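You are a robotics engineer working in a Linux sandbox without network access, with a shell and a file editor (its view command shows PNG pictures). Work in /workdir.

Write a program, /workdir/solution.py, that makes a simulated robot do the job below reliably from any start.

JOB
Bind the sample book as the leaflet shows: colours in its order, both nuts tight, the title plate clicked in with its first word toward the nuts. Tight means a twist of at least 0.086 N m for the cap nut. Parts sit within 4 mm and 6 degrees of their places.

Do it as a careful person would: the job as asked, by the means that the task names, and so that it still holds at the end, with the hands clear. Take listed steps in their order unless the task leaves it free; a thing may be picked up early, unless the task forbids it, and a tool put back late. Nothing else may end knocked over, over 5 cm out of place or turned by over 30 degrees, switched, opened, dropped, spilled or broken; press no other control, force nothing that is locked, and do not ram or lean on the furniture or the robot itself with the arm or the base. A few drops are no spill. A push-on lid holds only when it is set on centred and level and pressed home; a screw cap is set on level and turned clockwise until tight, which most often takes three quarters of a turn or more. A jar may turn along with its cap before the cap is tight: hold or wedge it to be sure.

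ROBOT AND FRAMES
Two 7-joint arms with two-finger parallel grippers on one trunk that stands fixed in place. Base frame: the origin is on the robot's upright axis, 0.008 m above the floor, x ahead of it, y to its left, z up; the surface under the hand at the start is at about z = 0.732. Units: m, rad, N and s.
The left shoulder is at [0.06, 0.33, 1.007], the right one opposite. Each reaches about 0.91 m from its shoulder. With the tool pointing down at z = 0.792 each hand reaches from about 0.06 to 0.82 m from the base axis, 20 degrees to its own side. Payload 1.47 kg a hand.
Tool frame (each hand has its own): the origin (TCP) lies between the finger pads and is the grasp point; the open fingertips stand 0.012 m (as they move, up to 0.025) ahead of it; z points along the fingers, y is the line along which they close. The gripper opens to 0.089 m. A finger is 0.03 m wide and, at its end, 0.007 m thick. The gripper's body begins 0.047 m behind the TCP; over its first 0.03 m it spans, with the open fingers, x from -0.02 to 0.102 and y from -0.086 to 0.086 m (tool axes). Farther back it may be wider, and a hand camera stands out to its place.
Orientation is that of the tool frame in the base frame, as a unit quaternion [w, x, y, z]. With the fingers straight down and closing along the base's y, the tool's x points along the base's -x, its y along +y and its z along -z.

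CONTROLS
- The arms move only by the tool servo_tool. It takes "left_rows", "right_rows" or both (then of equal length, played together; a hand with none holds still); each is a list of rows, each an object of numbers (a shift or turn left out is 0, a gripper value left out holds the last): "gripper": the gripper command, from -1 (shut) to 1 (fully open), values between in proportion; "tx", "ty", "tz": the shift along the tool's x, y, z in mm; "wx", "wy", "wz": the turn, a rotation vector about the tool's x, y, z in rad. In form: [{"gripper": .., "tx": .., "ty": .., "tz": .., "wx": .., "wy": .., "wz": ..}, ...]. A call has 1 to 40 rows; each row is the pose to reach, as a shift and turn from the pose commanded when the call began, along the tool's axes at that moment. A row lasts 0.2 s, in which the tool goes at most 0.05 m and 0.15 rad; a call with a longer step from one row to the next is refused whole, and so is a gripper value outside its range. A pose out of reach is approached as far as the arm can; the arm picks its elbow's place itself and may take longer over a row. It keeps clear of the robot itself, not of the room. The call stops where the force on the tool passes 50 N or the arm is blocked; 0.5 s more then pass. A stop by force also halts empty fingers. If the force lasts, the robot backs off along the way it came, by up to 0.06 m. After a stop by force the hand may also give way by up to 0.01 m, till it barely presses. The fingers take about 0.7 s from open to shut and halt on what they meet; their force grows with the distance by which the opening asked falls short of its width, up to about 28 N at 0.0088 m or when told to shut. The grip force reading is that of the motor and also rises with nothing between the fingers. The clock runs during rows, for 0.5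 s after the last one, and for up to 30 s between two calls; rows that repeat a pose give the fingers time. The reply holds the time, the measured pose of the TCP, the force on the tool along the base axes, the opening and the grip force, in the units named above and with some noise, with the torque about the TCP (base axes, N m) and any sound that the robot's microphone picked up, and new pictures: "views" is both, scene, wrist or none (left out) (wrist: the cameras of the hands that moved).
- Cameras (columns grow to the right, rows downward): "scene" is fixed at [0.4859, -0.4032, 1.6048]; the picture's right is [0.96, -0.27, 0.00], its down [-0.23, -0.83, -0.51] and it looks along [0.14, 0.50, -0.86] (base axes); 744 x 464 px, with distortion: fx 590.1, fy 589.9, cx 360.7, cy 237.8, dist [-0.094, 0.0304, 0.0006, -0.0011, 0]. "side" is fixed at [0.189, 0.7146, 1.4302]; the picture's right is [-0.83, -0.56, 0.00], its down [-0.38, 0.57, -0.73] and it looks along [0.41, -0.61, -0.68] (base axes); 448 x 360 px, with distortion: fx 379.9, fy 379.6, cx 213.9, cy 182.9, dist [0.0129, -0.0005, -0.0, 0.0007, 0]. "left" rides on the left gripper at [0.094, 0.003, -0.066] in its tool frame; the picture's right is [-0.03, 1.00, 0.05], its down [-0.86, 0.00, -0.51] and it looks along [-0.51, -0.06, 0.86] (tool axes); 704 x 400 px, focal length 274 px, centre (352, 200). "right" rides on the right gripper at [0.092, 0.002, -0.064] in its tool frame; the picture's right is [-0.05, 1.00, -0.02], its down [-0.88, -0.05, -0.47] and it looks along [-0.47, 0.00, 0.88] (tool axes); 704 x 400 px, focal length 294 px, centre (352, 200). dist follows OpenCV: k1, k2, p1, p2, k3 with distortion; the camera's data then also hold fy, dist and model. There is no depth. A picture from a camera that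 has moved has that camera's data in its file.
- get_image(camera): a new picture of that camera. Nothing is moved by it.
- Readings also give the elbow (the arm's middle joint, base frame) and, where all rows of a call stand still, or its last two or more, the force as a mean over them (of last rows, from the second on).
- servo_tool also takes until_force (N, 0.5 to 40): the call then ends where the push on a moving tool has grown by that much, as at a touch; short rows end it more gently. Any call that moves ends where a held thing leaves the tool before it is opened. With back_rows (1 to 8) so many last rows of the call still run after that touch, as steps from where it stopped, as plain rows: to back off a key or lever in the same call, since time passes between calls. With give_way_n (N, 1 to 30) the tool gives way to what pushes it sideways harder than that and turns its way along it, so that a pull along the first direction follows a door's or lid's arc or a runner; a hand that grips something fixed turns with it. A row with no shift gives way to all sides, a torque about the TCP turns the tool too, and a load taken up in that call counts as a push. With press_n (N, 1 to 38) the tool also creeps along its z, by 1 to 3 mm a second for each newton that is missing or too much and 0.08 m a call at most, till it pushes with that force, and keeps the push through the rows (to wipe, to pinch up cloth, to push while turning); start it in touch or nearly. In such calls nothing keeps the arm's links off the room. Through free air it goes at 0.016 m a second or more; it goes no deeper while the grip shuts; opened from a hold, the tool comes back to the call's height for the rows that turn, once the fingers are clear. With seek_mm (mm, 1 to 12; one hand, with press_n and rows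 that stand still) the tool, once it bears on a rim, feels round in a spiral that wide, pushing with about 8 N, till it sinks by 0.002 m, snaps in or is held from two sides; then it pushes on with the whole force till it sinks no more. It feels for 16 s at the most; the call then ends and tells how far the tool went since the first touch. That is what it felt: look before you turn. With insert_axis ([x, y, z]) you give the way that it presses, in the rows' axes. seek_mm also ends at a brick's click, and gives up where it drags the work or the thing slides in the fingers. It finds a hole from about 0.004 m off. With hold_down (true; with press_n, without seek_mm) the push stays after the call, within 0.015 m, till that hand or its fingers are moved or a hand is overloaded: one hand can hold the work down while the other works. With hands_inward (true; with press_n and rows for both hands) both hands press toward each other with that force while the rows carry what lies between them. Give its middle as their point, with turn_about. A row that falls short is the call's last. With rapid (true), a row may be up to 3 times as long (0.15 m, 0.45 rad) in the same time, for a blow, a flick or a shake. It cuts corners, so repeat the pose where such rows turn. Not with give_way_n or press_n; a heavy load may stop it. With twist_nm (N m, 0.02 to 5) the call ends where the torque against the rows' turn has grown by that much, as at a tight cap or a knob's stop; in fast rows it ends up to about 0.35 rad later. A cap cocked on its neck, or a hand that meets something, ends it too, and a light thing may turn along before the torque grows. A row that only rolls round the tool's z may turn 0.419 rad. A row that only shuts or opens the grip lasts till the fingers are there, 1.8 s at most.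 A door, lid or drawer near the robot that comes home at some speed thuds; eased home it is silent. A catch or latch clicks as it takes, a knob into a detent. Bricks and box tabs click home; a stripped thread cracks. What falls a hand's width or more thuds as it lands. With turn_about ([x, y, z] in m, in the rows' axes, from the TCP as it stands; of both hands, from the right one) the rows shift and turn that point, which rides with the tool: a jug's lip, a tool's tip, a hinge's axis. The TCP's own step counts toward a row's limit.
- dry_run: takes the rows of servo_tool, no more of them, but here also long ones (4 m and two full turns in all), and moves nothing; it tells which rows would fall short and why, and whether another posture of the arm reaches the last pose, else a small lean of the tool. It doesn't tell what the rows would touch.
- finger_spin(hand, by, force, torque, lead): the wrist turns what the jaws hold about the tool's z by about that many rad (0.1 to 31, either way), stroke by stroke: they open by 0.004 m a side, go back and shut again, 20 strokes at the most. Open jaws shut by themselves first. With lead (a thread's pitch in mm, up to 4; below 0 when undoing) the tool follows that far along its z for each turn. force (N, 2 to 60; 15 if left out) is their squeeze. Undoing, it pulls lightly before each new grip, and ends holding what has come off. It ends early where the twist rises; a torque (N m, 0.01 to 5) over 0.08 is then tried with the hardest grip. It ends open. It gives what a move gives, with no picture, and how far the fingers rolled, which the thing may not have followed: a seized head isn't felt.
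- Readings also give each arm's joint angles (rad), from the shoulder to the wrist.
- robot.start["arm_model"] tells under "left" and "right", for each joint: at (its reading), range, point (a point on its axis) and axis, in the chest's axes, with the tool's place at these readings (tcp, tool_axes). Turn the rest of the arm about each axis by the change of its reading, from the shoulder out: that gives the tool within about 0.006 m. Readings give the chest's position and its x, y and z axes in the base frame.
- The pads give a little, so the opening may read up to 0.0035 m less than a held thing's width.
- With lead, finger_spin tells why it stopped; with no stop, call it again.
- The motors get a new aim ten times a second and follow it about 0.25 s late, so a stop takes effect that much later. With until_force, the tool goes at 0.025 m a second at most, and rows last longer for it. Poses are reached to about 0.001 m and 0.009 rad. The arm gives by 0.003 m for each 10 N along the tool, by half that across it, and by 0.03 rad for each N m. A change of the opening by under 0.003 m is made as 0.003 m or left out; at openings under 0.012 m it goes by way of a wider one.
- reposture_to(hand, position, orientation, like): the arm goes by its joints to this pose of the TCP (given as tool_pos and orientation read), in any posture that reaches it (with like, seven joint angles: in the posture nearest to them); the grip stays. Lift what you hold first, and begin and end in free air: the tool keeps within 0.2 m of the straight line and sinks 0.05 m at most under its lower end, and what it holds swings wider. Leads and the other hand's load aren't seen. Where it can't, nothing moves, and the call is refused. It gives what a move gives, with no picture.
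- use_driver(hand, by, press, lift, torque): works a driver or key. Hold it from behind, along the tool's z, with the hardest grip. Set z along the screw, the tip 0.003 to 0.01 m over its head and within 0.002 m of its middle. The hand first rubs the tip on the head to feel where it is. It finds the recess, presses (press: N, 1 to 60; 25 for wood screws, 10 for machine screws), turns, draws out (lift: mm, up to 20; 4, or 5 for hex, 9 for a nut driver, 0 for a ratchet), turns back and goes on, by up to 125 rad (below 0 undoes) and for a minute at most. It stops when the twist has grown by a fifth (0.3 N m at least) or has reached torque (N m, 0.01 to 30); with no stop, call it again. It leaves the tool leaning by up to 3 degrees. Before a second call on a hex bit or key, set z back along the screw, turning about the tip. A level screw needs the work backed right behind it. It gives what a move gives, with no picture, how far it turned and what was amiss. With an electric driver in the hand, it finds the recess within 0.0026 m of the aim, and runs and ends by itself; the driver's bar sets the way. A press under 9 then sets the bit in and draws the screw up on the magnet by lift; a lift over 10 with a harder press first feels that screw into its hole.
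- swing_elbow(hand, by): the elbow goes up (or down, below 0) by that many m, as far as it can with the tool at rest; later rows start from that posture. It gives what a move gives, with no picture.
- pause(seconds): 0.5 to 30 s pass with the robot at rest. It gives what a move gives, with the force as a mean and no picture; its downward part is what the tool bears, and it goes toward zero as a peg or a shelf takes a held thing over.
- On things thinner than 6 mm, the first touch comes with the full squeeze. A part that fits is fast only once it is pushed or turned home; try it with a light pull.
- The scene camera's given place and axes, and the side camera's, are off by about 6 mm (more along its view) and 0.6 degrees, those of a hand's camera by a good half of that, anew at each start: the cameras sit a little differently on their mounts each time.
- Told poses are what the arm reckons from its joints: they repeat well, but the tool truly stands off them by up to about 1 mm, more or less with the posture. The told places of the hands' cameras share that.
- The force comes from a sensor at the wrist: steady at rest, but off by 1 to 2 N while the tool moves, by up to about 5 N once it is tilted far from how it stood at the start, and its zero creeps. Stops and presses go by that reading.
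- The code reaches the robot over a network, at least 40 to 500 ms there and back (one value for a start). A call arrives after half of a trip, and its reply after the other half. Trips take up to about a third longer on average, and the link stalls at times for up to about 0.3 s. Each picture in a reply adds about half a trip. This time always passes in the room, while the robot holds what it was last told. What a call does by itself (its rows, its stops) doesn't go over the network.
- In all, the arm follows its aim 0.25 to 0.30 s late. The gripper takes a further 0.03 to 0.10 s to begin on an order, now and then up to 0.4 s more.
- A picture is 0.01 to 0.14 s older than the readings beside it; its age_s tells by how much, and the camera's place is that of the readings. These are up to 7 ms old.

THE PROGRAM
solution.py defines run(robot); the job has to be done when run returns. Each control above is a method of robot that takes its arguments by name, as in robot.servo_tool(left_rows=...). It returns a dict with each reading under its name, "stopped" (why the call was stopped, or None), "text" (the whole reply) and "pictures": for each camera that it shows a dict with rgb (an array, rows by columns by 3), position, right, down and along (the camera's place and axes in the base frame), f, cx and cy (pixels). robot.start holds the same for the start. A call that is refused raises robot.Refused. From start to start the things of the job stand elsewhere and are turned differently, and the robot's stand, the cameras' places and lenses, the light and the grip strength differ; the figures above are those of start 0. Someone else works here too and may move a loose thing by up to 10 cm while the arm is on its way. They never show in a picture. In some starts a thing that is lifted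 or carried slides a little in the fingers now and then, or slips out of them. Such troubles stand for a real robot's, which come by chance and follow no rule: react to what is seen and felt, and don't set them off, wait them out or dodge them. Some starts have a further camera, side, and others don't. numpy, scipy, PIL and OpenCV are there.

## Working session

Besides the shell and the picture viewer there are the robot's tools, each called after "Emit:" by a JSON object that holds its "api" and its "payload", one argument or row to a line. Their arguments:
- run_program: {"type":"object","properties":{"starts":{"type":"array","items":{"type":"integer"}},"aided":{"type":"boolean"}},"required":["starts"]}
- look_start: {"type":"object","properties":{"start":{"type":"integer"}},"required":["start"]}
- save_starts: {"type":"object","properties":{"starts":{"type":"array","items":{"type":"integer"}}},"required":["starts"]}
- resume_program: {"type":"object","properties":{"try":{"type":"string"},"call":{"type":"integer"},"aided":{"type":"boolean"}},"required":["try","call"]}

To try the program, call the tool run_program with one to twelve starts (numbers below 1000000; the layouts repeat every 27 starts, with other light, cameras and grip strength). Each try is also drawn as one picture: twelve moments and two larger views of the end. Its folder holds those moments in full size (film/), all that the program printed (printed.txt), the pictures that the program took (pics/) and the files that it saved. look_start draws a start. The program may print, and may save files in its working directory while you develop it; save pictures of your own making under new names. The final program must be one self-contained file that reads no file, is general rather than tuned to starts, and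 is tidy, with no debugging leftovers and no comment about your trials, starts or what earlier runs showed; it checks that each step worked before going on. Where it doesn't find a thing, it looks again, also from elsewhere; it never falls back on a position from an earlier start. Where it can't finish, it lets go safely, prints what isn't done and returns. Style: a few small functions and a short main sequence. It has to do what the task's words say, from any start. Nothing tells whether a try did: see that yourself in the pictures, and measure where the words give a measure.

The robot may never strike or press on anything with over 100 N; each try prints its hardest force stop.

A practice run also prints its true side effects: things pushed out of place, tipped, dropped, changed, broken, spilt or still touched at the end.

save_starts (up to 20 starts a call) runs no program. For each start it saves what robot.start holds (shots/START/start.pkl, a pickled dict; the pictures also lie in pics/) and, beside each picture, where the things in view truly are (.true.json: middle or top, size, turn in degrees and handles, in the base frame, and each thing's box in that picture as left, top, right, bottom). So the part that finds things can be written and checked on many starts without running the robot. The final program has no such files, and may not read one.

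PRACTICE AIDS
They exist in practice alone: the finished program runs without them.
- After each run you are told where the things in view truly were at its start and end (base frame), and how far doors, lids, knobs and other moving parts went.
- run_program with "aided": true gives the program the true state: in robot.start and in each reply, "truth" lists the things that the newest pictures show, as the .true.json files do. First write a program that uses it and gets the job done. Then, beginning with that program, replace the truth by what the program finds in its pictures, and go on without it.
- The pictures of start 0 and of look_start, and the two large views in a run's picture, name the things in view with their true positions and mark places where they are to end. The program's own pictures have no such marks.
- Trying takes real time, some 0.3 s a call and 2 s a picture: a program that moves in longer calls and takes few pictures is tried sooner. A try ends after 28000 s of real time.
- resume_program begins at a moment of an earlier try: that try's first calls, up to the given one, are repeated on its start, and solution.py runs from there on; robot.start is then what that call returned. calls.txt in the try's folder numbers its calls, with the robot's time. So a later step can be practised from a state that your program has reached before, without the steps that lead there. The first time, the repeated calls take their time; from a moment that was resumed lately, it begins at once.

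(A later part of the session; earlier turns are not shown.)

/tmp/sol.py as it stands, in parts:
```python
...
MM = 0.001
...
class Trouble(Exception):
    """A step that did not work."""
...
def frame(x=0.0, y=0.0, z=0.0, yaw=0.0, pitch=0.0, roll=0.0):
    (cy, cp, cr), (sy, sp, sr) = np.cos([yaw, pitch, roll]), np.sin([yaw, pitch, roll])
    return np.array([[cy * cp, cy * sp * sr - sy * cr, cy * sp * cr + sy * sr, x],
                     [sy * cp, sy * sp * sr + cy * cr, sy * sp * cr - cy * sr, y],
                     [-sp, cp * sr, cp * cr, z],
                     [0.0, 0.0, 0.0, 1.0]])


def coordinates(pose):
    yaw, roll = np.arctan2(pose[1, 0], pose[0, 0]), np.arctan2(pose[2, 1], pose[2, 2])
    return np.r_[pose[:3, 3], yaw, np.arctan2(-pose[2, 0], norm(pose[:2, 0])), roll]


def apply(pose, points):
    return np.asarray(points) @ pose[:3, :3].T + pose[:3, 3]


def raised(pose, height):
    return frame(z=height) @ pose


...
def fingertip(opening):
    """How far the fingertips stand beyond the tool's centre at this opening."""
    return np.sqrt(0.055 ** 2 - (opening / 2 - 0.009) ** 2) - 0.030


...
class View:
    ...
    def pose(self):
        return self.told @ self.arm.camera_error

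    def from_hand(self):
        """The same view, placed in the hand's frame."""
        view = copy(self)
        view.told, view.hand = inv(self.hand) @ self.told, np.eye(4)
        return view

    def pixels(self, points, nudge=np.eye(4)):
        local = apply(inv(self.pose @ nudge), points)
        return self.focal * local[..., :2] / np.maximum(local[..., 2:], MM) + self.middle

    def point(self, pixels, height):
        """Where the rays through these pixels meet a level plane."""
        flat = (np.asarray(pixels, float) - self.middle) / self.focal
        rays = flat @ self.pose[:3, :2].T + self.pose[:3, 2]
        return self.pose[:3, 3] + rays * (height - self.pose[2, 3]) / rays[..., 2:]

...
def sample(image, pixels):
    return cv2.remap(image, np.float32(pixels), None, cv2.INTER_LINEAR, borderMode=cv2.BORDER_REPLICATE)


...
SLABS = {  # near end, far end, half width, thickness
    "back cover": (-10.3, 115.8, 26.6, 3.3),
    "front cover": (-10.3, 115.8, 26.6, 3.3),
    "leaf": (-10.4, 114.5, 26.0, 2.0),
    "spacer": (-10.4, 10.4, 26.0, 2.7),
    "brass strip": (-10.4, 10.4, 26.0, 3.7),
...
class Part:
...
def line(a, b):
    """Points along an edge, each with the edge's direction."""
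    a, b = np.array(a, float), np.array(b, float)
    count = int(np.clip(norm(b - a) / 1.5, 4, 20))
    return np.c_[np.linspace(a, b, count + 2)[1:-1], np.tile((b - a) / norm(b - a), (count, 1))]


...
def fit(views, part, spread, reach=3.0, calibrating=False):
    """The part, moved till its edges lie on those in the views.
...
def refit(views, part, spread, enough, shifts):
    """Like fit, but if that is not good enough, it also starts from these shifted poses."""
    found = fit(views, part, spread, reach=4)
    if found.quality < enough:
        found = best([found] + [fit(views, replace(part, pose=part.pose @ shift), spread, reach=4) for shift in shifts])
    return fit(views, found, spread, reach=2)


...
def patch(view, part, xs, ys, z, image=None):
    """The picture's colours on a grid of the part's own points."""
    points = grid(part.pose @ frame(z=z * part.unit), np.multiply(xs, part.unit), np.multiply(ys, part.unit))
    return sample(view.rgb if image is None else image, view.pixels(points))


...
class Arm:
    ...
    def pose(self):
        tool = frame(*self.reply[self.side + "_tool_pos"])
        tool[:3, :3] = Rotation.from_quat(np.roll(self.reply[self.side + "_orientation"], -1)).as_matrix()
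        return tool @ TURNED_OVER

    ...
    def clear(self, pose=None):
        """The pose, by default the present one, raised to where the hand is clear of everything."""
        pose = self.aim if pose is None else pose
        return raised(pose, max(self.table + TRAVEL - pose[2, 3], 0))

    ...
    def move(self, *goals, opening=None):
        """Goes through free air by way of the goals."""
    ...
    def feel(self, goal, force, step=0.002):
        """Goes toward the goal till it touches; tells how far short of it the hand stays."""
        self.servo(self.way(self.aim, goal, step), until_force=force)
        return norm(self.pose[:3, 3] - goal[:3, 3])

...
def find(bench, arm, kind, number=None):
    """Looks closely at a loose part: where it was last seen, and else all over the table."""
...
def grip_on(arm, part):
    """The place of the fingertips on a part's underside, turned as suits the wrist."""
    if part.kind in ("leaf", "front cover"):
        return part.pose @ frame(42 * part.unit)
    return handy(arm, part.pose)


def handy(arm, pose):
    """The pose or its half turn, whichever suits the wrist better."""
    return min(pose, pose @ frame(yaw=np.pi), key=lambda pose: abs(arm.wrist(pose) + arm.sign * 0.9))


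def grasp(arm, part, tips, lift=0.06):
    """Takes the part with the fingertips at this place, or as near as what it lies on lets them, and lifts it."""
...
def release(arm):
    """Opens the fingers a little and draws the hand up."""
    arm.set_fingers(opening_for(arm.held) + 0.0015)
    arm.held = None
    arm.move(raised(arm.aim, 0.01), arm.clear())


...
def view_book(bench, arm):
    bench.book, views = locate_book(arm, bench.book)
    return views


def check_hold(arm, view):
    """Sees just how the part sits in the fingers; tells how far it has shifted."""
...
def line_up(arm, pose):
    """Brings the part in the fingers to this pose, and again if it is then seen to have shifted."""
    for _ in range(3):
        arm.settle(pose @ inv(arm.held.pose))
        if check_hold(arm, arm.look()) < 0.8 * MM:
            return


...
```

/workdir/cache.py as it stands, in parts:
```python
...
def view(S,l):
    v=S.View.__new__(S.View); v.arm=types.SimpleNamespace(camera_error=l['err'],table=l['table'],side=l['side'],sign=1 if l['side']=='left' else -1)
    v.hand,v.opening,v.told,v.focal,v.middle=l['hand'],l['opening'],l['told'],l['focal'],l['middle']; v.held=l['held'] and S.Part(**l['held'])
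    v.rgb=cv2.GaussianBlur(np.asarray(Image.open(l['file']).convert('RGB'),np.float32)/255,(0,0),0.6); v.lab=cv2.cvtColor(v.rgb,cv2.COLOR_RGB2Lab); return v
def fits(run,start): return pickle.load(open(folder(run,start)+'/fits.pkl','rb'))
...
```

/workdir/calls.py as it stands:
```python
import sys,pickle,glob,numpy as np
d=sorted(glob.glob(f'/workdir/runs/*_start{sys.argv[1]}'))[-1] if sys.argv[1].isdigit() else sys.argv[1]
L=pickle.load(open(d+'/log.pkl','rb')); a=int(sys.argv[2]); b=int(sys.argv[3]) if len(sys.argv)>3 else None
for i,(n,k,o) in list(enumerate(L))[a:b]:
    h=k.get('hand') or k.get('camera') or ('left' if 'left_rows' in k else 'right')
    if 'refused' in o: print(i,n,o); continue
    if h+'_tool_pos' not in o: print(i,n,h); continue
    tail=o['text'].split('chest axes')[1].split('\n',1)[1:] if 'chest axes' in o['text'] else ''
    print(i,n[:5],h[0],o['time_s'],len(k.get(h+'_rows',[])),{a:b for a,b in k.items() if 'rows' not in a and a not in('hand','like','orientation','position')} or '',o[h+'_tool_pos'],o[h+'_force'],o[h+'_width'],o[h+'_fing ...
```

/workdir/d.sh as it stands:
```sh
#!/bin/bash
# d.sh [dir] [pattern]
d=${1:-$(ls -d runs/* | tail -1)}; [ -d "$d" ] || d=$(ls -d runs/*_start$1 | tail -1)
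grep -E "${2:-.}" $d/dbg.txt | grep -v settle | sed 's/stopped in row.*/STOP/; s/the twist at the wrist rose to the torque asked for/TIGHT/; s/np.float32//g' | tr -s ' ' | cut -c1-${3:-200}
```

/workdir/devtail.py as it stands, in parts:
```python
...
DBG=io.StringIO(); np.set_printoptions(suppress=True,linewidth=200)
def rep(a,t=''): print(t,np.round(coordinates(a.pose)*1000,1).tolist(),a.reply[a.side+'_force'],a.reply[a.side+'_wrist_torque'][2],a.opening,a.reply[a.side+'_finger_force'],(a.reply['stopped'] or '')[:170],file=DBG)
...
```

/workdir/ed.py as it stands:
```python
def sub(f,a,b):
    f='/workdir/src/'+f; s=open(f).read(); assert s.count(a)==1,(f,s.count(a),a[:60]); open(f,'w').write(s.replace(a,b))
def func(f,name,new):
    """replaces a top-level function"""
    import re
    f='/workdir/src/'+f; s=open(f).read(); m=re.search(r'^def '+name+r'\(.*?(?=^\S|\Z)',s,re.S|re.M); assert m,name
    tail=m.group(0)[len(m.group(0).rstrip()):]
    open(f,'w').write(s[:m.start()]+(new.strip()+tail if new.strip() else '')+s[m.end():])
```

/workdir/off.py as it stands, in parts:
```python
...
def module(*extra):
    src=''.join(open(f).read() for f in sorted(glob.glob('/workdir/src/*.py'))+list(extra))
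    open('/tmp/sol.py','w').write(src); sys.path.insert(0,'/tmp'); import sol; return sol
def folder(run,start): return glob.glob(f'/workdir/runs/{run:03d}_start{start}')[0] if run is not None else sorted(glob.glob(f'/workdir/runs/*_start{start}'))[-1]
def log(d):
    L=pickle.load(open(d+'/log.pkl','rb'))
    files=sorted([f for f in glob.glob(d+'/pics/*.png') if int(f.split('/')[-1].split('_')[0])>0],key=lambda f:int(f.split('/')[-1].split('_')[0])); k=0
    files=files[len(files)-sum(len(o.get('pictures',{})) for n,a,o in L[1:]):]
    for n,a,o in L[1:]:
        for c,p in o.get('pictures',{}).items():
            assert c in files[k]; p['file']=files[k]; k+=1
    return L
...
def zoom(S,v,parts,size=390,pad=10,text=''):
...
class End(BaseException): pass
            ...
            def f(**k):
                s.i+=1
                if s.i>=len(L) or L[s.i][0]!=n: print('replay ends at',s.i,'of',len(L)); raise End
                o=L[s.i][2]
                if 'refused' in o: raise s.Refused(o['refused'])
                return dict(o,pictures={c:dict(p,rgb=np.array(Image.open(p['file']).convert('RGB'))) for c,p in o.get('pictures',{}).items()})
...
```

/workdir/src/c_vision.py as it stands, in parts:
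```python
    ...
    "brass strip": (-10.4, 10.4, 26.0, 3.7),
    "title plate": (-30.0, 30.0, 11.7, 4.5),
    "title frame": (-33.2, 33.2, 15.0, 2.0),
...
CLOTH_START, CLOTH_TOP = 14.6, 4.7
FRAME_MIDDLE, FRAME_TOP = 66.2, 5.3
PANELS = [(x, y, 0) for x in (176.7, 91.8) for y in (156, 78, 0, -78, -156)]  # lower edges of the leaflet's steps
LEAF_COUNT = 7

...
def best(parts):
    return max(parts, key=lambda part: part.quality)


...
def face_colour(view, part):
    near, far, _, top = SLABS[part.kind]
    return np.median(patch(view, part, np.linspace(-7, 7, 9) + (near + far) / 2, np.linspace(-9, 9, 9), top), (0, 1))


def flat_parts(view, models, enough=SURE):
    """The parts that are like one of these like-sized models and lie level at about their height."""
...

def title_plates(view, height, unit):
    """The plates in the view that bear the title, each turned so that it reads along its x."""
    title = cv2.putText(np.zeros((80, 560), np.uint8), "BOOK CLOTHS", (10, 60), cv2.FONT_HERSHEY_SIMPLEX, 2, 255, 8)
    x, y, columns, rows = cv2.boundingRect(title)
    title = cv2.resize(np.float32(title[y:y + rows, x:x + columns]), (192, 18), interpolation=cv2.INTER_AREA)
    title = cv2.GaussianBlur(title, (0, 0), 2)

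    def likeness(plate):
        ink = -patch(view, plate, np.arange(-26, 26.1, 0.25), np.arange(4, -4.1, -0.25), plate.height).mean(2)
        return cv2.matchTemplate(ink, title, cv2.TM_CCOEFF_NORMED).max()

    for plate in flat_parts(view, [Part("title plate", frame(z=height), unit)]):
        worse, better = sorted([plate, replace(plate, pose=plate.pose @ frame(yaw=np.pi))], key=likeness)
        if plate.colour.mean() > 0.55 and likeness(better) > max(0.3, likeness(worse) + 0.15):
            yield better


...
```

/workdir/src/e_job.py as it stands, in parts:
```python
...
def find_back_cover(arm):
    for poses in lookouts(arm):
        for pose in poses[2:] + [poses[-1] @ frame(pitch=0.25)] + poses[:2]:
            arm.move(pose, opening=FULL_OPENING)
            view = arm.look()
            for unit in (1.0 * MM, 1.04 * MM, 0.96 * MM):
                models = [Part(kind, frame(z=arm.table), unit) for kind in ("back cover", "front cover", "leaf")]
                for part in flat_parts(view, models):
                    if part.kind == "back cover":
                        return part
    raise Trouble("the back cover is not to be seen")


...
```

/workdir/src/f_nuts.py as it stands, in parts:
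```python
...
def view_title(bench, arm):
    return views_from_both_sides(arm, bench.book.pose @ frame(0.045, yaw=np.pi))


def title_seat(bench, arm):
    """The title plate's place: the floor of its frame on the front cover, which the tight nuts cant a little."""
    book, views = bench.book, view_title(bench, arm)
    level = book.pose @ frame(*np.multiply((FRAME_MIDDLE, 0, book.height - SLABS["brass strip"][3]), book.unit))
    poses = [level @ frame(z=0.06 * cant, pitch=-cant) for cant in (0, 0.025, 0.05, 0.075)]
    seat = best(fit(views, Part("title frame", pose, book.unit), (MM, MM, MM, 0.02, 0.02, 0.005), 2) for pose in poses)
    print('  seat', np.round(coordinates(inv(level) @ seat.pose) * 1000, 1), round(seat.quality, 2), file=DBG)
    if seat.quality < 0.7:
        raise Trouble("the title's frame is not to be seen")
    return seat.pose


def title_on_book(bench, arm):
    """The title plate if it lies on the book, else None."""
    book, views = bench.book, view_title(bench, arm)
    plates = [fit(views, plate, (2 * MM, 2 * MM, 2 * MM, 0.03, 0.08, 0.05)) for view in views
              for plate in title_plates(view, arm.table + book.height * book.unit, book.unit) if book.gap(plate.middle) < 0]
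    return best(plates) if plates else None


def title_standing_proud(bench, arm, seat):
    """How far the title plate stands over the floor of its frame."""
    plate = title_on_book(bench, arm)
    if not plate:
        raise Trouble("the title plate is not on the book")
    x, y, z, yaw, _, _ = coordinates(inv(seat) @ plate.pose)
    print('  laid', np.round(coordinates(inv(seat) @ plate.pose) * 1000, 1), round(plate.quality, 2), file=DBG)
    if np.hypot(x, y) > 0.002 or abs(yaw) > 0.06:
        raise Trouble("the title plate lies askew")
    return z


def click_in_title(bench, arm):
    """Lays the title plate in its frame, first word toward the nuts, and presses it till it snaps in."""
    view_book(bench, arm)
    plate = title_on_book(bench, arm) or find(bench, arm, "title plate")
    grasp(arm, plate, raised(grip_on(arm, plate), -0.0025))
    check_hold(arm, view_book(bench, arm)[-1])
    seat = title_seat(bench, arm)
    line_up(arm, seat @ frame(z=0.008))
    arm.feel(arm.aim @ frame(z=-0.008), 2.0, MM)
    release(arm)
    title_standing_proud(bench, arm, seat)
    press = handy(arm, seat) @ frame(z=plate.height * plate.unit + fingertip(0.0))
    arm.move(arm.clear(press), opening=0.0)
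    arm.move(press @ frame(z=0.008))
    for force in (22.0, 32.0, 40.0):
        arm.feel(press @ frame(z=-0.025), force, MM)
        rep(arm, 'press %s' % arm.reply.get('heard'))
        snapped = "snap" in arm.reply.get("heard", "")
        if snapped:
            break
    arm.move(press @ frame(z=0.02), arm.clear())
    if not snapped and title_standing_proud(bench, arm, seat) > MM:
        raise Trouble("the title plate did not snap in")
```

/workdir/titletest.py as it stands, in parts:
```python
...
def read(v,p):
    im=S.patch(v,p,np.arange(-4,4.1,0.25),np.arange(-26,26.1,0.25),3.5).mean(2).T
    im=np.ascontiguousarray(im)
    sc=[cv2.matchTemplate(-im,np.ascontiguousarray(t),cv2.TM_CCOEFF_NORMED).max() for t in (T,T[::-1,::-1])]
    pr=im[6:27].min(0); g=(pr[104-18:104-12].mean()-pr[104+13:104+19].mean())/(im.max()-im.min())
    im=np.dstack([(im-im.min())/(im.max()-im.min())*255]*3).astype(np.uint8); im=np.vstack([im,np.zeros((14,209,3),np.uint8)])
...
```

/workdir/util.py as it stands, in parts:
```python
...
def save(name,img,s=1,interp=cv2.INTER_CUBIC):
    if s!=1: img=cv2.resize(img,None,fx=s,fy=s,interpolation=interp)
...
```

```bash
cd /workdir && cat > tv.py <<'E'
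# python tv.py run start:call ... : the book in the picture of that call
from cache import *
S=module(); ims=[]; run=int(sys.argv[1])
for a in sys.argv[2:]:
    s,c=map(int,a.split(':')); F,V=fits(run,s); c=max(i for i in V if i<=c); v=view(S,V[c])
    b=S.Part(**[f[4] for f in F if f[1]<=c and f[4]['kind']=='back cover'][-1])
    im=(S.patch(v,b,np.arange(-25,135,0.5),np.arange(45,-45,-0.5),b.height+2)*255).astype(np.uint8)
    cv2.putText(im,f'{s}:{c}',(3,14),0,0.5,(255,0,0),1); ims.append(im)
save('a',tile(ims,4))
E
python tv.py 37 40:615 42:642 43:597 44:605 45:632 48:641 49:641 50:619 45:730 48:655 49:660 43:630; python calls.py 40 603 615 | cut -c1-130| grep -v image
```

```text
604 servo r 1542.2 6  [0.3449, 0.0378, 0.8636] [-0.4, -2.1, -0.7] 0.022 27.5  
606 servo r 1549.0 26  [0.3908, 0.0513, 0.8215] [-0.3, -2.1, -0.5] 0.022 27.7  
607 servo r 1550.9 5  [0.3918, 0.0516, 0.8218] [-0.2, -1.9, -0.7] 0.022 27.4  
608 servo r 1552.8 5  [0.3914, 0.0506, 0.8223] [-0.1, -1.9, -0.5] 0.022 27.5  
609 servo r 1554.7 5  [0.3908, 0.0506, 0.8215] [-0.2, -2.0, -0.6] 0.022 28.0  
611 servo r 1557.6 9 {'until_force': 2.0} [0.3912, 0.0508, 0.817] [-0.3, -2.1, -0.4] 0.022 27.9 stopped in row 7 (right hand): the
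612 servo r 1559.2 2  [0.3912, 0.0508, 0.817] [-0.3, -2.1, -0.7] 0.032 0.0  
613 servo r 1560.8 4  [0.3906, 0.0516, 0.8643] [-0.4, -2.1, -0.7] 0.032 0.0  
614 servo r 1566.9 26  [0.4601, 0.0325, 0.8632] [-0.5, -1.9, -0.6] 0.032 0.1  
```

View /workdir/v/a.png

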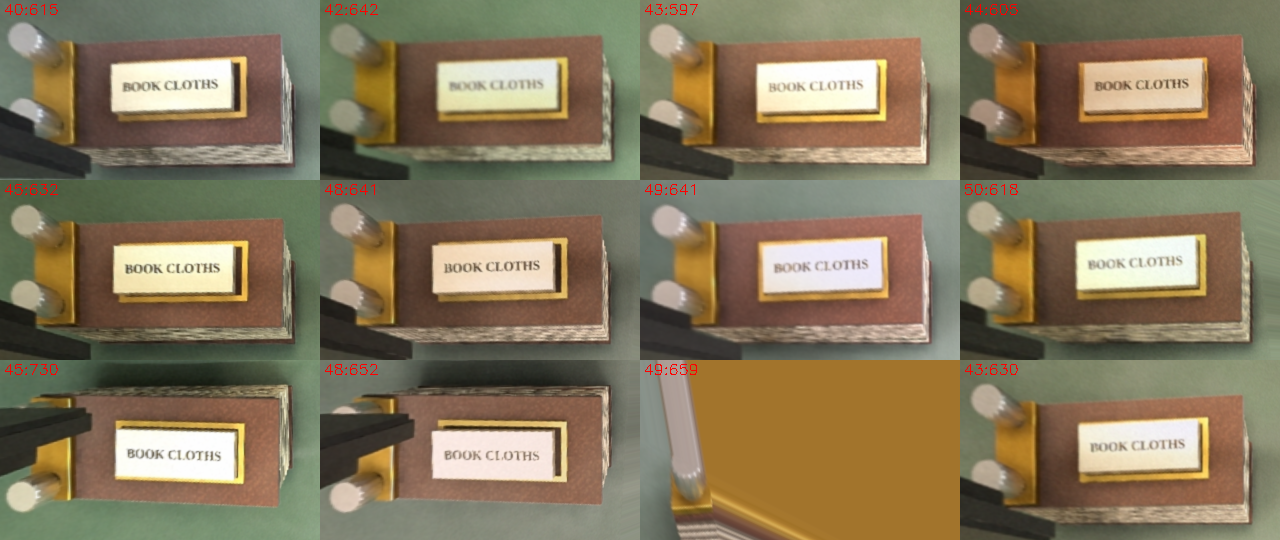

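```bash
cd /workdir && cat > tl.py <<'E'
import sys,glob,re,numpy as np
for d in sorted(glob.glob(f'runs/{int(sys.argv[1]):03d}_*')):
    t=open(d+'/dbg.txt').read().split('== title')[1:]
    for a in t:
        out=[]
        for m in re.finditer(r'(grasp|held|laid) \[(.*?)\] (\S+)|press (\S+)',a):
            if m.group(4): out.append(m.group(4)); continue
            v=np.array(m.group(2).split(),float); out.append(m.group(1)[0]+('R' if abs(v[3])>2000 else '')+' %.1f %.1f %.1f p%d'%(*v[:3],v[4])+(' q'+m.group(3) if m.group(1)=='laid' else ''))
        if out: print(d[-2:],' | '.join(out))
E
python tl.py 37; cat > hv2.py <<'E'
from cache import *
S=module(); ims=[]
for s in (40,44,45):
    F,V=fits(37,s)
    L=[f for f in F if f[4]['kind']=='title plate' and 'check_hold' in f[0]]
    c=sorted({f[1] for f in L})[1]; n,i,vs,g,o=[f for f in L if f[1]==c][-1]
    seat=max([f[4] for f in F if f[4]['kind']=='title frame' and f[1]<=c],key=lambda p:p['quality'])
    v=view(S,V[c]); p=S.Part(**o); p.pose=v.hand@p.pose; v.held=None
    ims.append(zoom(S,v,[p,S.Part(**seat)],size=430,pad=12,text=f'{s}:{i}'))
save('a',tile(ims,3))
E
python hv2.py
```

```text
40 g 0.1 0.1 -23.2 p2 | h 1.3 0.3 -22.7 p-13 | h 1.2 0.2 -22.9 p-15 | l -4.6 -2.0 -1.3 p48 q0.71
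40 gR 0.9 0.0 -24.4 p-4 | hR 1.6 0.1 -25.4 p-20 | hR 2.2 0.4 -26.1 p-17 | hR 3.1 0.5 -26.4 p-11 | hR 3.0 0.5 -27.0 p-11 | l -1.0 -1.1 -2.5 p53 q0.75 | snap
42 gR 0.8 -0.3 -22.4 p-2 | hR 1.0 0.2 -22.3 p10 | hR 1.4 0.2 -22.5 p19
42 gR 1.0 -0.8 -25.5 p3 | hR 1.4 -0.2 -26.0 p-11 | hR 1.6 -0.1 -26.1 p-9 | l -0.4 1.1 -0.8 p34 q0.82 | snap
43 g -0.2 -0.0 -25.3 p-1 | h 0.9 0.3 -25.3 p-9 | h 1.2 -0.1 -25.3 p-14 | l -1.8 -1.2 -0.9 p49 q0.79
43 gR 0.6 -0.8 -26.3 p1 | hR 1.2 0.1 -26.8 p-13 | hR 1.8 0.3 -27.0 p-14
43 gR 0.8 -1.6 -25.5 p2 | hR 1.2 0.1 -26.1 p-12 | hR 1.9 0.3 -26.5 p-12 | hR 2.3 0.3 -26.7 p-8 | l 1.1 0.5 0.9 p25 q0.96 | None | snap
44 gR 0.2 -0.2 -22.5 p0 | hR 1.7 -0.1 -22.0 p11 | hR 1.4 0.2 -22.2 p16 | l 2.9 -0.5 2.6 p62 q0.93
44 gR -0.6 -0.3 -25.8 p-1 | hR -6.2 0.2 -27.0 p-11 | hR -6.0 -0.2 -27.2 p-8 | l 1.2 0.6 1.2 p25 q0.98 | None | snap
45 g 0.4 -0.5 -23.1 p1 | h 1.5 0.1 -22.6 p-10 | h 1.9 -0.0 -22.7 p-10 | l -4.8 1.4 -2.1 p51 q0.58
45 gR 0.3 -0.2 -26.0 p-4 | hR -0.1 0.4 -26.0 p6 | hR -0.2 0.0 -26.2 p9
45 gR 0.4 0.0 -25.3 p1 | hR -0.2 0.1 -26.0 p-1 | hR 0.2 -0.1 -26.0 p3
46 g 0.3 -0.2 -22.8 p2 | h 1.2 0.1 -22.9 p-3 | h 1.8 -0.1 -23.1 p-8 | l -1.4 -0.3 1.7 p51 q0.94 | None | snap
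48 g 0.4 -0.3 -22.6 p0 | h 0.8 0.1 -22.5 p-10 | h 1.3 -0.1 -22.6 p-14 | l -4.0 -2.0 -1.3 p47 q0.65
48 gR 0.2 0.1 -25.2 p0 | hR -0.2 -0.1 -25.3 p14 | hR -0.4 0.1 -25.4 p19 | l -1.7 0.4 0.3 p41 q0.9 | snap
49 gR -0.1 0.5 -22.6 p1 | hR 1.3 -0.1 -22.4 p13 | hR 1.4 -0.3 -22.4 p23 | l -0.7 1.9 -2.9 p52 q0.59
49 gR 0.6 -0.5 -24.9 p4 | hR -3.7 -0.3 -25.8 p-13 | hR -3.4 -0.4 -26.0 p-9 | l -1.6 0.0 1.4 p22 q0.98 | snap
50 gR 0.2 0.1 -22.2 p-2 | hR 0.4 0.3 -22.6 p2 | hR 0.4 0.1 -23.0 p6 | l -1.3 1.5 -0.9 p48 q0.75 | None | snap
```

View /workdir/v/a.png

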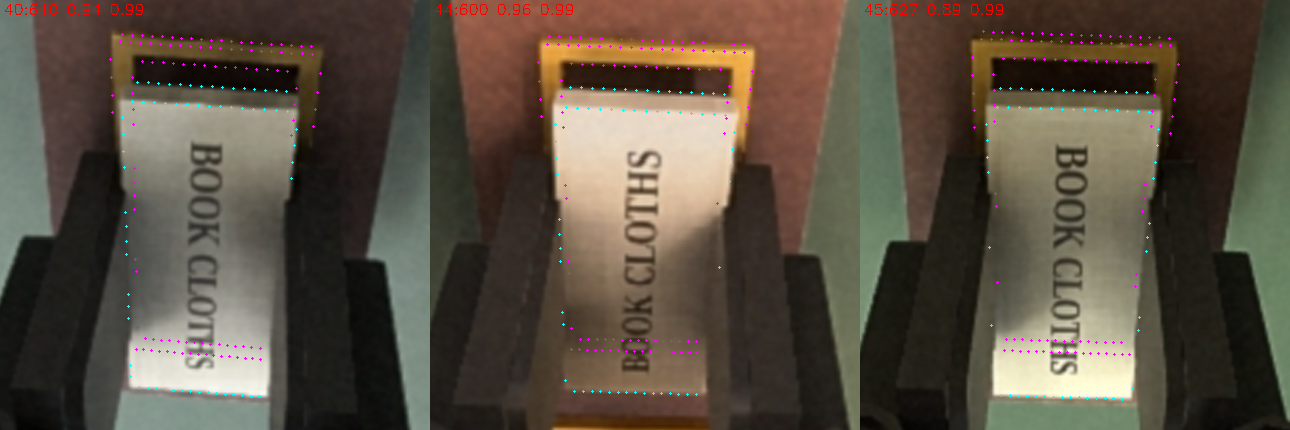

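```bash
cd /workdir && cat > td.py <<'E'
from cache import *
from scipy.optimize import minimize
np.set_printoptions(suppress=True,linewidth=200,precision=1)
S=module(); MM=0.001; ims=[]
for s in (40,42,43,44,45,46,48,49,50):
    F,V=fits(37,s); L=log(folder(37,s))
    for c in sorted({f[1] for f in F if f[4]['kind']=='title frame'})[:2]:
        seat=S.Part(**max([f[4] for f in F if f[4]['kind']=='title frame' and f[1]==c],key=lambda p:p['quality']))
        after=[i for i in sorted(V) if i>c and not V[i]['held']][:2]; vs=[view(S,V[i]) for i in after]; u=seat.unit
        def cost(p,blur):
            P=seat.pose@S.frame(*p[:3]*MM,*p[3:6]*0.03); a,b=p[6:8]; tot=0
            for v,im in zip(vs,blur):
                for A,B,n in (((-a,-b),(-a,b),(-1,0)),((a,-b),(a,b),(1,0)),((-a,b),(a,b),(0,1)),((-a,-b),(a,-b),(0,-1))):
                    pts=S.line((*A,4.5),(*B,4.5))[:,:3]; n=np.array([*n,0])*0.3
                    tot+=(S.sample(im,v.pixels(S.apply(P,(pts-n)*u))[None])-S.sample(im,v.pixels(S.apply(P,(pts+n)*u))[None])).mean()
            return -tot
        p=np.array([0,0,2,0,0,0,30,11.7])
        for sg in (4,1.5,0.3):
            blur=[cv2.GaussianBlur(v.rgb[...,2]**3,(0,0),sg) for v in vs]
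            p=minimize(cost,p,args=(blur,),method='Nelder-Mead',options=dict(initial_simplex=np.vstack([p,p+0.6*np.eye(8)]),maxfev=500)).x
        print(s,after,p)
        q=S.Part('title plate',seat.pose@S.frame(*p[:3]*MM,*p[3:6]*0.03),u); S.SLABS['title plate']=(-p[6],p[6],p[7],4.5)
        if s in (44,45,48) and len(ims)<6: ims+=[zoom(S,v,[q,seat],size=430,pad=6,text=f'{s}') for v in vs[:1]]
save('a',tile(ims,3))
E
python td.py
```

```text
40 [615, 617] [-2.1 -0.6  2.1  0.2  0.6 -0.2 29.6 11.5]
40 [657, 659] [ 1.2  0.3  1.2 -0.1  0.6  0.3 29.5 11.4]
42 [642, 644] [ 0.3  0.2  2.3 -0.2  0.3 -0.  29.2 11.3]
42 [674, 676] [ 1.  -0.1  1.7  0.1  0.3  0.2 29.4 11.4]
43 [597, 599] [-0.4 -0.4  1.9  0.   0.6 -0.1 29.3 11.4]
43 [630, 632] [ 0.3  0.   1.5  0.3  0.6  0.2 29.4 11.4]
44 [605, 607] [ 2.7  0.   1.7 -0.4 -0.4  0.1 29.7 11.5]
44 [642, 644] [ 0.9  0.3  1.5  0.1  0.2  0.3 29.7 11.5]
45 [632, 634] [-2.  -0.6  2.  -0.   1.1 -0.2 29.3 11.4]
45 [665, 667] [-0.7  0.3  1.7 -0.2  0.1 -0.1 29.6 11.4]
46 [610, 612] [-1.6 -0.7  2.2 -0.1  0.7 -0.1 29.5 11.4]
48 [641, 643] [-2.1 -0.7  1.7  0.2  0.8 -0.2 29.6 11.5]
48 [694, 696] [-1.3 -0.3  1.6  0.   0.2  0.1 29.7 11.5]
49 [641, 643] [ 2.2 -0.6  2.3  0.3 -0.7 -0.1 29.8 11.5]
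49 [706, 708] [-1.8  0.   1.8  0.1  0.8  0.8 29.6 11.5]
50 [618, 620] [ 0.2 -0.   1.8  0.4  0.4  0.3 29.3 11.3]
```

View /workdir/v/a.png

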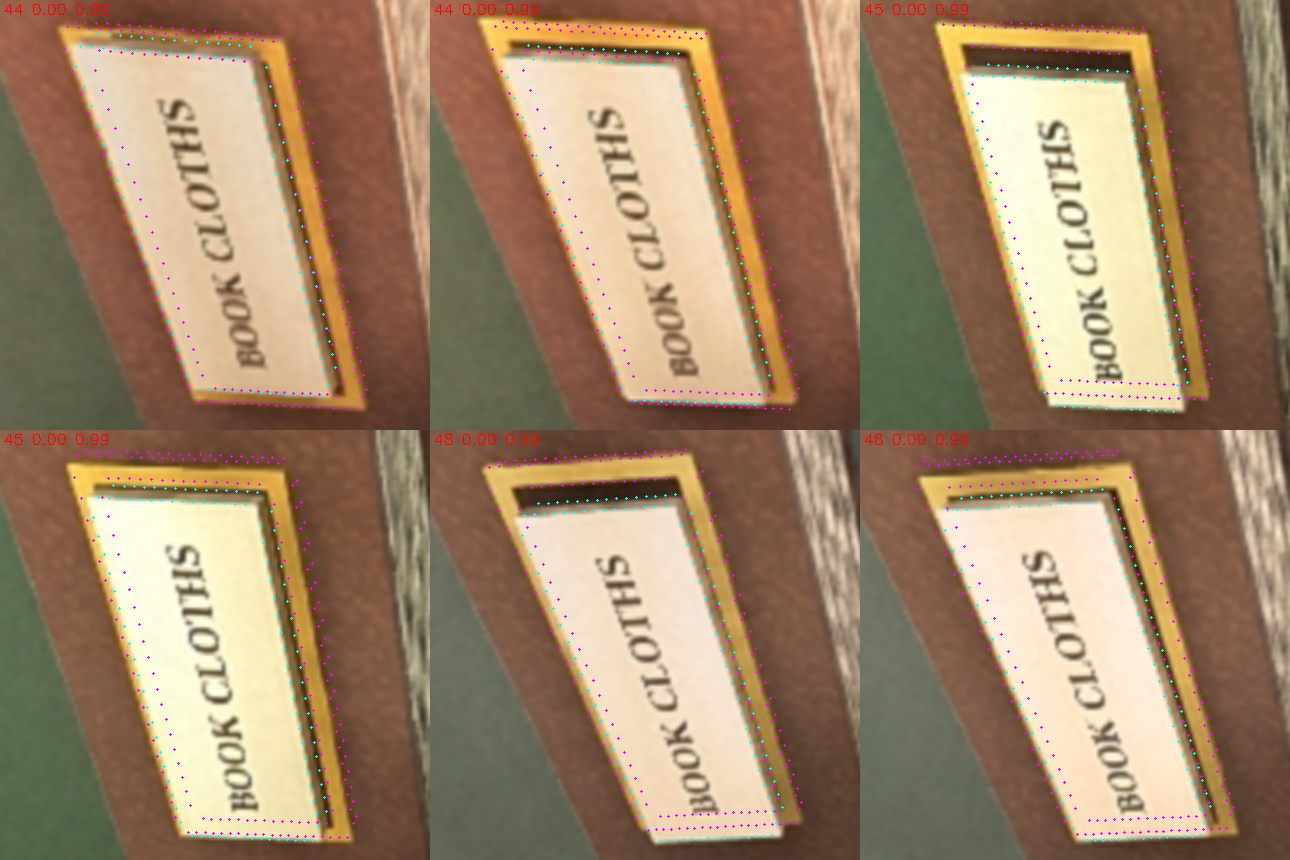

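```bash
cd /workdir && cat > td2.py <<'E'
from cache import *
np.set_printoptions(suppress=True,linewidth=200,precision=2)
S=module(); MM=0.001; D=[]; Q=[]
for s in (40,42,43,44,45,46,48,49,50):
    F,V=fits(37,s)
    L=[f for f in F if f[4]['kind']=='title plate' and 'check_hold' in f[0]]
    pick=[f for f in F if f[4]['kind']=='title plate' and f[1]<L[0][1]]; c=pick[-1][1]; pick=max([f for f in pick if f[1]==c],key=lambda f:f[4]['quality'])
    hand=pick[4]['pose']@np.linalg.inv(L[0][3]['pose'])
    cs=sorted({f[1] for f in L})[:2]
    D.append((S.Part(**L[0][3]),[view(S,V[c]).from_hand() for c in cs],S.Part(**pick[4]),view(S,pick[2][0])))
    for c in sorted({f[1] for f in F if f[4]['kind']=='title frame'})[:2]:
        seat=S.Part(**max([f[4] for f in F if f[4]['kind']=='title frame' and f[1]==c],key=lambda p:p['quality']))
        Q.append((seat,[view(S,V[i]) for i in [i for i in sorted(V) if i>c and not V[i]['held']][:2]]))
for a,b,t in ((30,11.7,4.5),(30,11.7,3.5),(29.7,11.6,4.0),(29.7,11.6,3.5),(29.7,11.6,3.0),(29.5,11.5,3.5)):
    S.SLABS['title plate']=(-a,a,b,t); up=lambda p:S.replace(p,pose=p.pose@S.frame(z=(4.5-t)*MM))
    H=np.array([[*((o.pose-up(g).pose)[[0,2],3]/MM),o.quality] for g,vs,_,_ in D for v in vs for o in [S.fit([v],up(g),S.IN_THE_FINGERS)]])
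    P=np.array([[*((np.linalg.inv(v.hand)@(o.pose-up(g).pose))[[0,2],3]/MM),o.quality] for _,_,g,v in D for o in [S.fit([v],up(g),S.LYING_FLAT)]])
    Z=np.array([[*S.coordinates(np.linalg.inv(seat.pose)@o.pose)[:3]/MM,o.quality] for seat,vs in Q for o in [S.refit(vs,S.Part('title plate',seat.pose@S.frame(z=(6.3-t)*MM),seat.unit),(2*MM,MM,MM,0.03,0.02,0.02),0.9,[S.frame(x*MM) for x in (-6,-3,3,6)])]])
    print(a,b,t,'held',H.mean(0),H.std(0)[:2],'pick',P.mean(0),'laid z,q',Z.mean(0)[2:],Z[:,3].min().round(2)); print('    ',Z[:,0].round(1))
E
python td2.py
```

```text
30 11.7 4.5 held [0.8  0.27 0.88] [0.48 0.25] pick [-0.24  0.33  0.98] laid z,q [2.31 0.96] 0.9
     [-1.2  1.8  0.3  1.3 -0.5  0.7  3.7  1.8 -1.  -0.7 -0.7 -2.3 -0.7  1.1 -1.6  0.8]
30 11.7 3.5 held [0.37 0.44 0.87] [0.5  0.25] pick [-0.36  0.47  0.98] laid z,q [3.46 0.97] 0.92
     [-2.1  1.8  0.4  1.4 -0.2  1.   3.9  2.3 -1.7  0.2 -0.9 -1.8 -0.1  1.6 -1.2  1. ]
29.7 11.6 4.0 held [0.36 0.49 0.87] [0.49 0.25] pick [-0.95  1.67  0.98] laid z,q [3.05 0.97] 0.93
     [-2.1  1.5  0.3  1.6 -0.2  0.9  4.   2.3 -1.6 -0.  -1.7 -1.6 -0.   1.6 -1.2  1. ]
29.7 11.6 3.5 held [0.11 0.59 0.87] [0.5  0.25] pick [-1.1   1.85  0.98] laid z,q [3.48 0.97] 0.91
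     [-2.   1.3  0.6  1.6  0.   1.1  3.1  1.6 -1.4  0.1 -1.1 -1.4  0.1  2.1 -1.   0.6]
29.7 11.6 3.0 held [-0.1   0.64  0.83] [0.51 0.24] pick [-1.26  2.03  0.98] laid z,q [4.   0.97] 0.9
     [-1.7  1.2  0.7  1.6  0.1  1.3  3.   1.6 -1.2  0.5 -1.  -1.4  0.1  2.2 -0.8  0.1]
29.5 11.5 3.5 held [-0.07  0.6   0.81] [0.51 0.26] pick [-1.67  2.89  0.98] laid z,q [3.64 0.96] 0.89
     [-1.9  1.3  1.   0.6  0.1  1.3  3.2  1.7 -1.1  0.2 -0.9 -1.3  0.1  2.2 -0.7  0.2]
```

```bash
cd /workdir && python - <<'E'
from ed import *
sub('c_vision.py','"title plate": (-30.0, 30.0, 11.7, 4.5)','"title plate": (-29.8, 29.8, 11.6, 3.5)')
sub('c_vision.py','for plate in flat_parts(view, [Part("title plate", frame(z=height), unit)]):','for plate in flat_parts(view, [Part("title plate", frame(z=height), unit)], 0.55):')
func('f_nuts.py','title_on_book','''
def title_on_book(views, seat, unit):
    """The title plate if it lies on the front cover, else None."""
    guesses = [seat @ frame(x * MM, 0, TITLE_UNPRESSED) for x in (-3, 0, 3)]
    for view in views:
        for plate in title_plates(view, seat[2, 3], unit):
            place = frame(*view.point(view.pixels(plate.middle), guesses[1][2, 3]), coordinates(plate.pose)[3])
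            x, y, _, yaw, _, _ = coordinates(inv(seat) @ place)
            guesses += [seat @ frame(x, y, TITLE_UNPRESSED, yaw)] * bool(abs(x) < 0.05 and abs(y) < 0.025)
    plates = [fit(views, Part("title plate", pose, unit), (2 * MM, MM, MM, 0.03, 0.02, 0.02)) for pose in guesses]
    plates = [turned for plate in plates if plate.quality > 0.7 for turned in reading_along_x(views[0], plate)]
    return best(plates) if plates else None
''')
func('c_vision.py','title_plates','''
def reading_along_x(view, plate):
    """Yields the plate if it bears the title, turned so that this reads along its x."""
    title = cv2.putText(np.zeros((80, 560), np.uint8), "BOOK CLOTHS", (10, 60), cv2.FONT_HERSHEY_SIMPLEX, 2, 255, 8)
    x, y, columns, rows = cv2.boundingRect(title)
    title = cv2.resize(np.float32(title[y:y + rows, x:x + columns]), (192, 18), interpolation=cv2.INTER_AREA)
    title = cv2.GaussianBlur(title, (0, 0), 2)

    def likeness(plate):
        ink = -patch(view, plate, np.arange(-26, 26.1, 0.25), np.arange(4, -4.1, -0.25), plate.height).mean(2)
        return cv2.matchTemplate(ink, title, cv2.TM_CCOEFF_NORMED).max()

    worse, better = sorted([plate, replace(plate, pose=plate.pose @ frame(yaw=np.pi))], key=likeness)
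    if face_colour(view, plate).mean() > 0.55 and likeness(better) > max(0.3, likeness(worse) + 0.15):
        yield better


def title_plates(view, height, unit):
    plates = flat_parts(view, [Part("title plate", frame(z=height), unit)], 0.55)
    return [turned for plate in plates for turned in reading_along_x(view, plate)]
''')
func('f_nuts.py','title_seat','''
def title_seat(book, views):
    """The title plate's place: the floor of its frame on the front cover, which the tight nuts cant a little."""
    level = book.pose @ frame(*np.multiply((FRAME_MIDDLE, 0, book.height - SLABS["brass strip"][3]), book.unit))
    poses = [level @ frame(z=0.06 * cant, pitch=-cant) for cant in (0, 0.025, 0.05, 0.075)]
    seat = best(fit(views, Part("title frame", pose, book.unit), (MM, MM, MM, 0.02, 0.02, 0.005), 2) for pose in poses)
    print('  seat', np.round(coordinates(inv(level) @ seat.pose) * 1000, 1), round(seat.quality, 2), file=DBG)
    return seat.pose if seat.quality > 0.9 else poses[2]
''')
func('f_nuts.py','title_standing_proud','''
def lay_title(bench, arm):
    """Lays the title plate on its frame, first word toward the nuts; gives its place there."""
    view_book(bench, arm)
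    views = view_title(bench, arm)
    plate = title_on_book(views, title_seat(bench.book, views), bench.unit) or find(bench, arm, "title plate")
    grasp(arm, plate, raised(grip_on(arm, plate), -0.002))
    check_hold(arm, view_book(bench, arm)[-1])
    seat = title_seat(bench.book, view_title(bench, arm))
    line_up(arm, seat @ frame(z=0.008))
    arm.feel(raised(arm.aim, -0.008), 2.0, MM)
    release(arm)
    return seat


def press_title(arm, plate, seat, force):
    """Slides the plate over its seat with the fingertips, and presses it down; tells whether it snapped."""
    x, y, _, yaw, _, _ = coordinates(inv(seat) @ plate.pose)
    middle = handy(arm, seat) @ frame(z=TITLE_UNPRESSED + plate.height * plate.unit + fingertip(0.0))
    touch = seat @ frame(x, y, 0, yaw) @ inv(seat) @ middle
    arm.move(arm.clear(touch), opening=0.0)
    arm.move(touch @ frame(z=0.008))
    arm.feel(touch @ frame(z=-0.015), 2.5, MM)
    arm.move(arm.aim @ inv(touch) @ middle)
    arm.feel(arm.aim @ frame(z=-0.025), force, MM)
    rep(arm, 'press %s' % arm.reply.get('heard'))
    snapped = "snap" in arm.reply.get("heard", "")
    arm.move(middle @ frame(z=0.02), arm.clear())
    return snapped
''')
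func('f_nuts.py','click_in_title','''
def click_in_title(bench, arm):
    seat = lay_title(bench, arm)
    for force in (28.0, 35.0, 40.0):
        plate = title_on_book(view_title(bench, arm), seat, bench.unit)
        if not plate:
            raise Trouble("the title plate is not on the book")
        x, y, z, yaw, _, _ = coordinates(inv(seat) @ plate.pose)
        print('  laid', np.round(coordinates(inv(seat) @ plate.pose) * 1000, 1), round(plate.quality, 2), file=DBG)
        if np.hypot(x, y) > 0.006 or abs(yaw) > 0.1:
            raise Trouble("the title plate lies askew")
        if press_title(arm, plate, seat, force):
            plate = title_on_book(view_title(bench, arm), seat, bench.unit); print('  laid', plate and np.round(coordinates(inv(seat) @ plate.pose) * 1000, 1), plate and round(plate.quality, 2), file=DBG)
            return
    raise Trouble("the title plate did not snap in")
''')
sub('c_vision.py','FRAME_MIDDLE, FRAME_TOP = 66.2, 5.3\n','FRAME_MIDDLE, FRAME_TOP = 66.2, 5.3\nTITLE_UNPRESSED = 3.3 * MM  # over the floor of its frame\n')
E
./d.sh 41 '==|!!|nut|spin|sunk|grasp|held|book|caught|^on|^hold' 125 | sed -n '/== first nut/,$p' | grep -v 'nut 1'
```

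```text
== first nut 805.3 486
found nut None [ 0.5946 -0.1565 0.7534] 0.0 0.98
 grasp [ -0.4 -0.2 -28.8 0.3 2. 0.2] -0.0002 23.9 [0.0, -0.8, -0.4]
 book 2 [ 392.7 -14.1 738.8 1502. ] 0.75
hold [401.8, 113.1, 796.7, 3073.6, 3.5, 952.2] [-0.4, 0.2, 5.0] -0.11 0.0 20.3 
 book 2 [ 393.1 -14.3 738.8 1499.8] 0.59
 held [ 0.7 -0.4 -29.8 0. 2. 0. ] 0.69
 held [ 1. -0.2 -30.1 0. 2. 0. ] 0.73
on [410.9, -14.0, 816.4, -1001.6, -0.2, -4.5] [0.1, -0.4, 1.7] 0.0 0.0152 24.0 STOP
 sunk [ 0.00047641 -0.00159936 0.0113163 ]
!! first nut: the nut did not start on its post 522
== first nut 871.6 528
found nut None [ 0.552 -0.3176 0.7538] 0.0 0.97
!! first nut: the fingers met something beside the nut 536
== first nut 891.6 537
found nut None [ 0.5959 -0.1528 0.7534] 0.0 0.98
 grasp [ -0.1 -0. -28. 1. -0. 0. ] -0.0007 24.8 [0.2, -0.2, 0.4]
 book 2 [ 386.9 -12.4 738.8 1452.8] 0.74
hold [401.9, 113.6, 796.8, 3022.6, 0.6, 953.2] [-0.3, 0.3, 5.7] -0.12 0.0 19.9 
 book 2 [ 386.8 -12.4 738.8 1451.7] 0.72
 held [ 1. -0.2 -28.2 0. -0. 0. ] 0.7
 held [ 1.3 -0.2 -28.5 0. -0. 0. ] 0.78
on [403.9, -14.2, 812.2, -1001.6, 2.5, -3.7] [1.1, 0.1, 1.0] -0.01 0.0152 24.4 STOP
 sunk [ 0.00005157 -0.00191805 0.00790916]
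!! first nut: the nut did not start on its post 576
== first nut 958.2 580
!! first nut: the right arm fell short (out of reach) 581
```

```bash
cd /workdir && python calls.py 41 516 528 90 | cut -c1-200| grep -v image; python calls.py 41 571 582 90 | cut -c1-190| grep -v image; for s in 40 42 43 44 45 46 48 49 50; do echo $s $(./d.sh $s 'sunk|spin' | awk '/sunk/{gsub(/[\[\]]/,""); printf "| sunk %.1f ", $4*1000} /spin/{printf "%.1f%s ", $2, (/TIGHT/?"T":"")}'); done
```

```text
516 servo r 850.7 9  [0.41, -0.0155, 0.8245] [0.2, -0.5, -0.1] 0.0152 24.6  
517 servo r 852.3 5  [0.4104, -0.0148, 0.8236] [0.0, -0.5, 0.1] 0.0152 24.7  
519 servo r 853.8 4 {'until_force': 1.5} [0.4103, -0.0146, 0.8191] [0.5, -0.3, -0.2] 0.0152 24.3  
520 servo r 855.3 3 {'until_force': 2.0} [0.4109, -0.014, 0.8164] [0.1, -0.4, 1.7] 0.0152 24.0 stopped in row 3 (right hand): the force on the tool changed stopped in row 3 (right hand): the force on 
521 servo r 859.5 18 {'press_n': 3.0} [0.4102, -0.0149, 0.81] [-0.5, -0.7, 0.3] 0.0152 23.6  
522 servo r 863.6 18  [0.5956, -0.1557, 0.8008] [0.5, -0.4, -0.5] 0.0152 23.4  
523 servo r 865.6 7 {'until_force': 2.5} [0.5957, -0.1559, 0.7742] [0.6, -0.7, -0.1] 0.0152 23.7  
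524 servo r 866.8 2  [0.5957, -0.1559, 0.7743] [0.6, -0.7, -0.1] 0.0244 0.0  
525 servo r 868.4 5  [0.5955, -0.1558, 0.8549] [0.3, -0.5, 0.0] 0.0244 0.0  
526 servo r 871.6 13  [0.5507, -0.2992, 0.921] [0.4, -0.3, -0.2] 0.0244 0.0  
527 servo l 876.4 21  [0.55, 0.2996, 0.92] [0.8, -0.6, 0.5] 0.0 20.2  
571 servo r 940.5 9  [0.4037, -0.0133, 0.8213] [0.5, -0.4, -0.2] 0.0147 25.1  
573 servo r 942.1 4 {'until_force': 1.5} [0.4039, -0.0131, 0.8179] [-0.3, -1.0, 3.1] 0.0147 25.1  
574 servo r 943.6 3 {'until_force': 2.0} [0.4039, -0.0142, 0.8122] [1.1, 0.1, 1.0] 0.0152 24.4 stopped in row 3 (right hand): the force on the tool changed stopped in row 3 (right hand): the
575 servo r 947.7 18 {'press_n': 3.0} [0.404, -0.0138, 0.8118] [-0.2, -1.4, 3.0] 0.0152 24.5  
576 servo r 954.7 32  [0.6015, -0.1495, 0.8165] [-5.3, -2.0, 24.5] 0.0147 24.1  
577 servo r 956.4 6  [0.6004, -0.1516, 0.8175] [-1.2, -0.6, 1.5] 0.0152 24.2 stopped in row 6 (right hand): the force on the tool passed  stops so far: 1, the hardest at 55 N stopped in row 
578 servo r 958.2 6  [0.6009, -0.1518, 0.8175] [-5.1, -2.4, 26.8] 0.0156 25.2  stops so far: 1, the hardest at 55 N
579 servo l 963.0 21  [0.5505, 0.2991, 0.921] [0.8, -1.0, 0.3] 0.0 20.6  stops so far: 1, the hardest at 55 N
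580 servo r 965.8 11  [0.5166, -0.3769, 0.8042] [0.6, -0.1, -0.5] 0.0888 0.1  stops so far: 1, the hardest at 55 N
581 servo r 967.7 7  [0.5507, -0.3005, 0.9205] [0.7, -0.3, 0.0] 0.0888 0.1  stops so far: 1, the hardest at 55 N
40 | sunk 4.4 15.0 20.1 0.7T | sunk 4.1 15.0 19.9 3.2T 1.5T 0.0T 0.0T
42 | sunk 4.6 9.8 18.5 5.4T | sunk 4.6 15.0 16.9 2.3T 0.0T 0.0T
43 | sunk 5.0 15.0 17.6 3.2T | sunk 4.4 15.0 17.6 3.8T 1.7T 0.6T 0.0T 0.0T
44 | sunk 5.7 15.0 12.9T | sunk 5.2 15.0 14.5 0.7T 2.2T 0.8T 0.0T 0.0T
45 | sunk 6.7 15.0 16.6 3.0T | sunk 5.0 15.0 19.0T 0.2T 0.3T
46 | sunk 6.3 15.0 15.5 0.7T | sunk 5.6 15.0 17.4T 1.5T 0.5T 0.2T 0.0T
48 | sunk 4.8 9.9 18.5 9.5T | sunk 4.6 15.0 20.1 3.0T 0.5T 0.0T 0.0T
49 | sunk 5.3 9.8 18.7 11.5T | sunk 10.8 | sunk 5.1 15.0 17.6 8.2T 1.5T 0.7T 0.0T 0.0T
50 | sunk 4.9 8.3 18.5 6.3T | sunk 4.5 15.0 17.6 3.4T 1.5T 0.6T 0.3T 0.0T 0.1T
```

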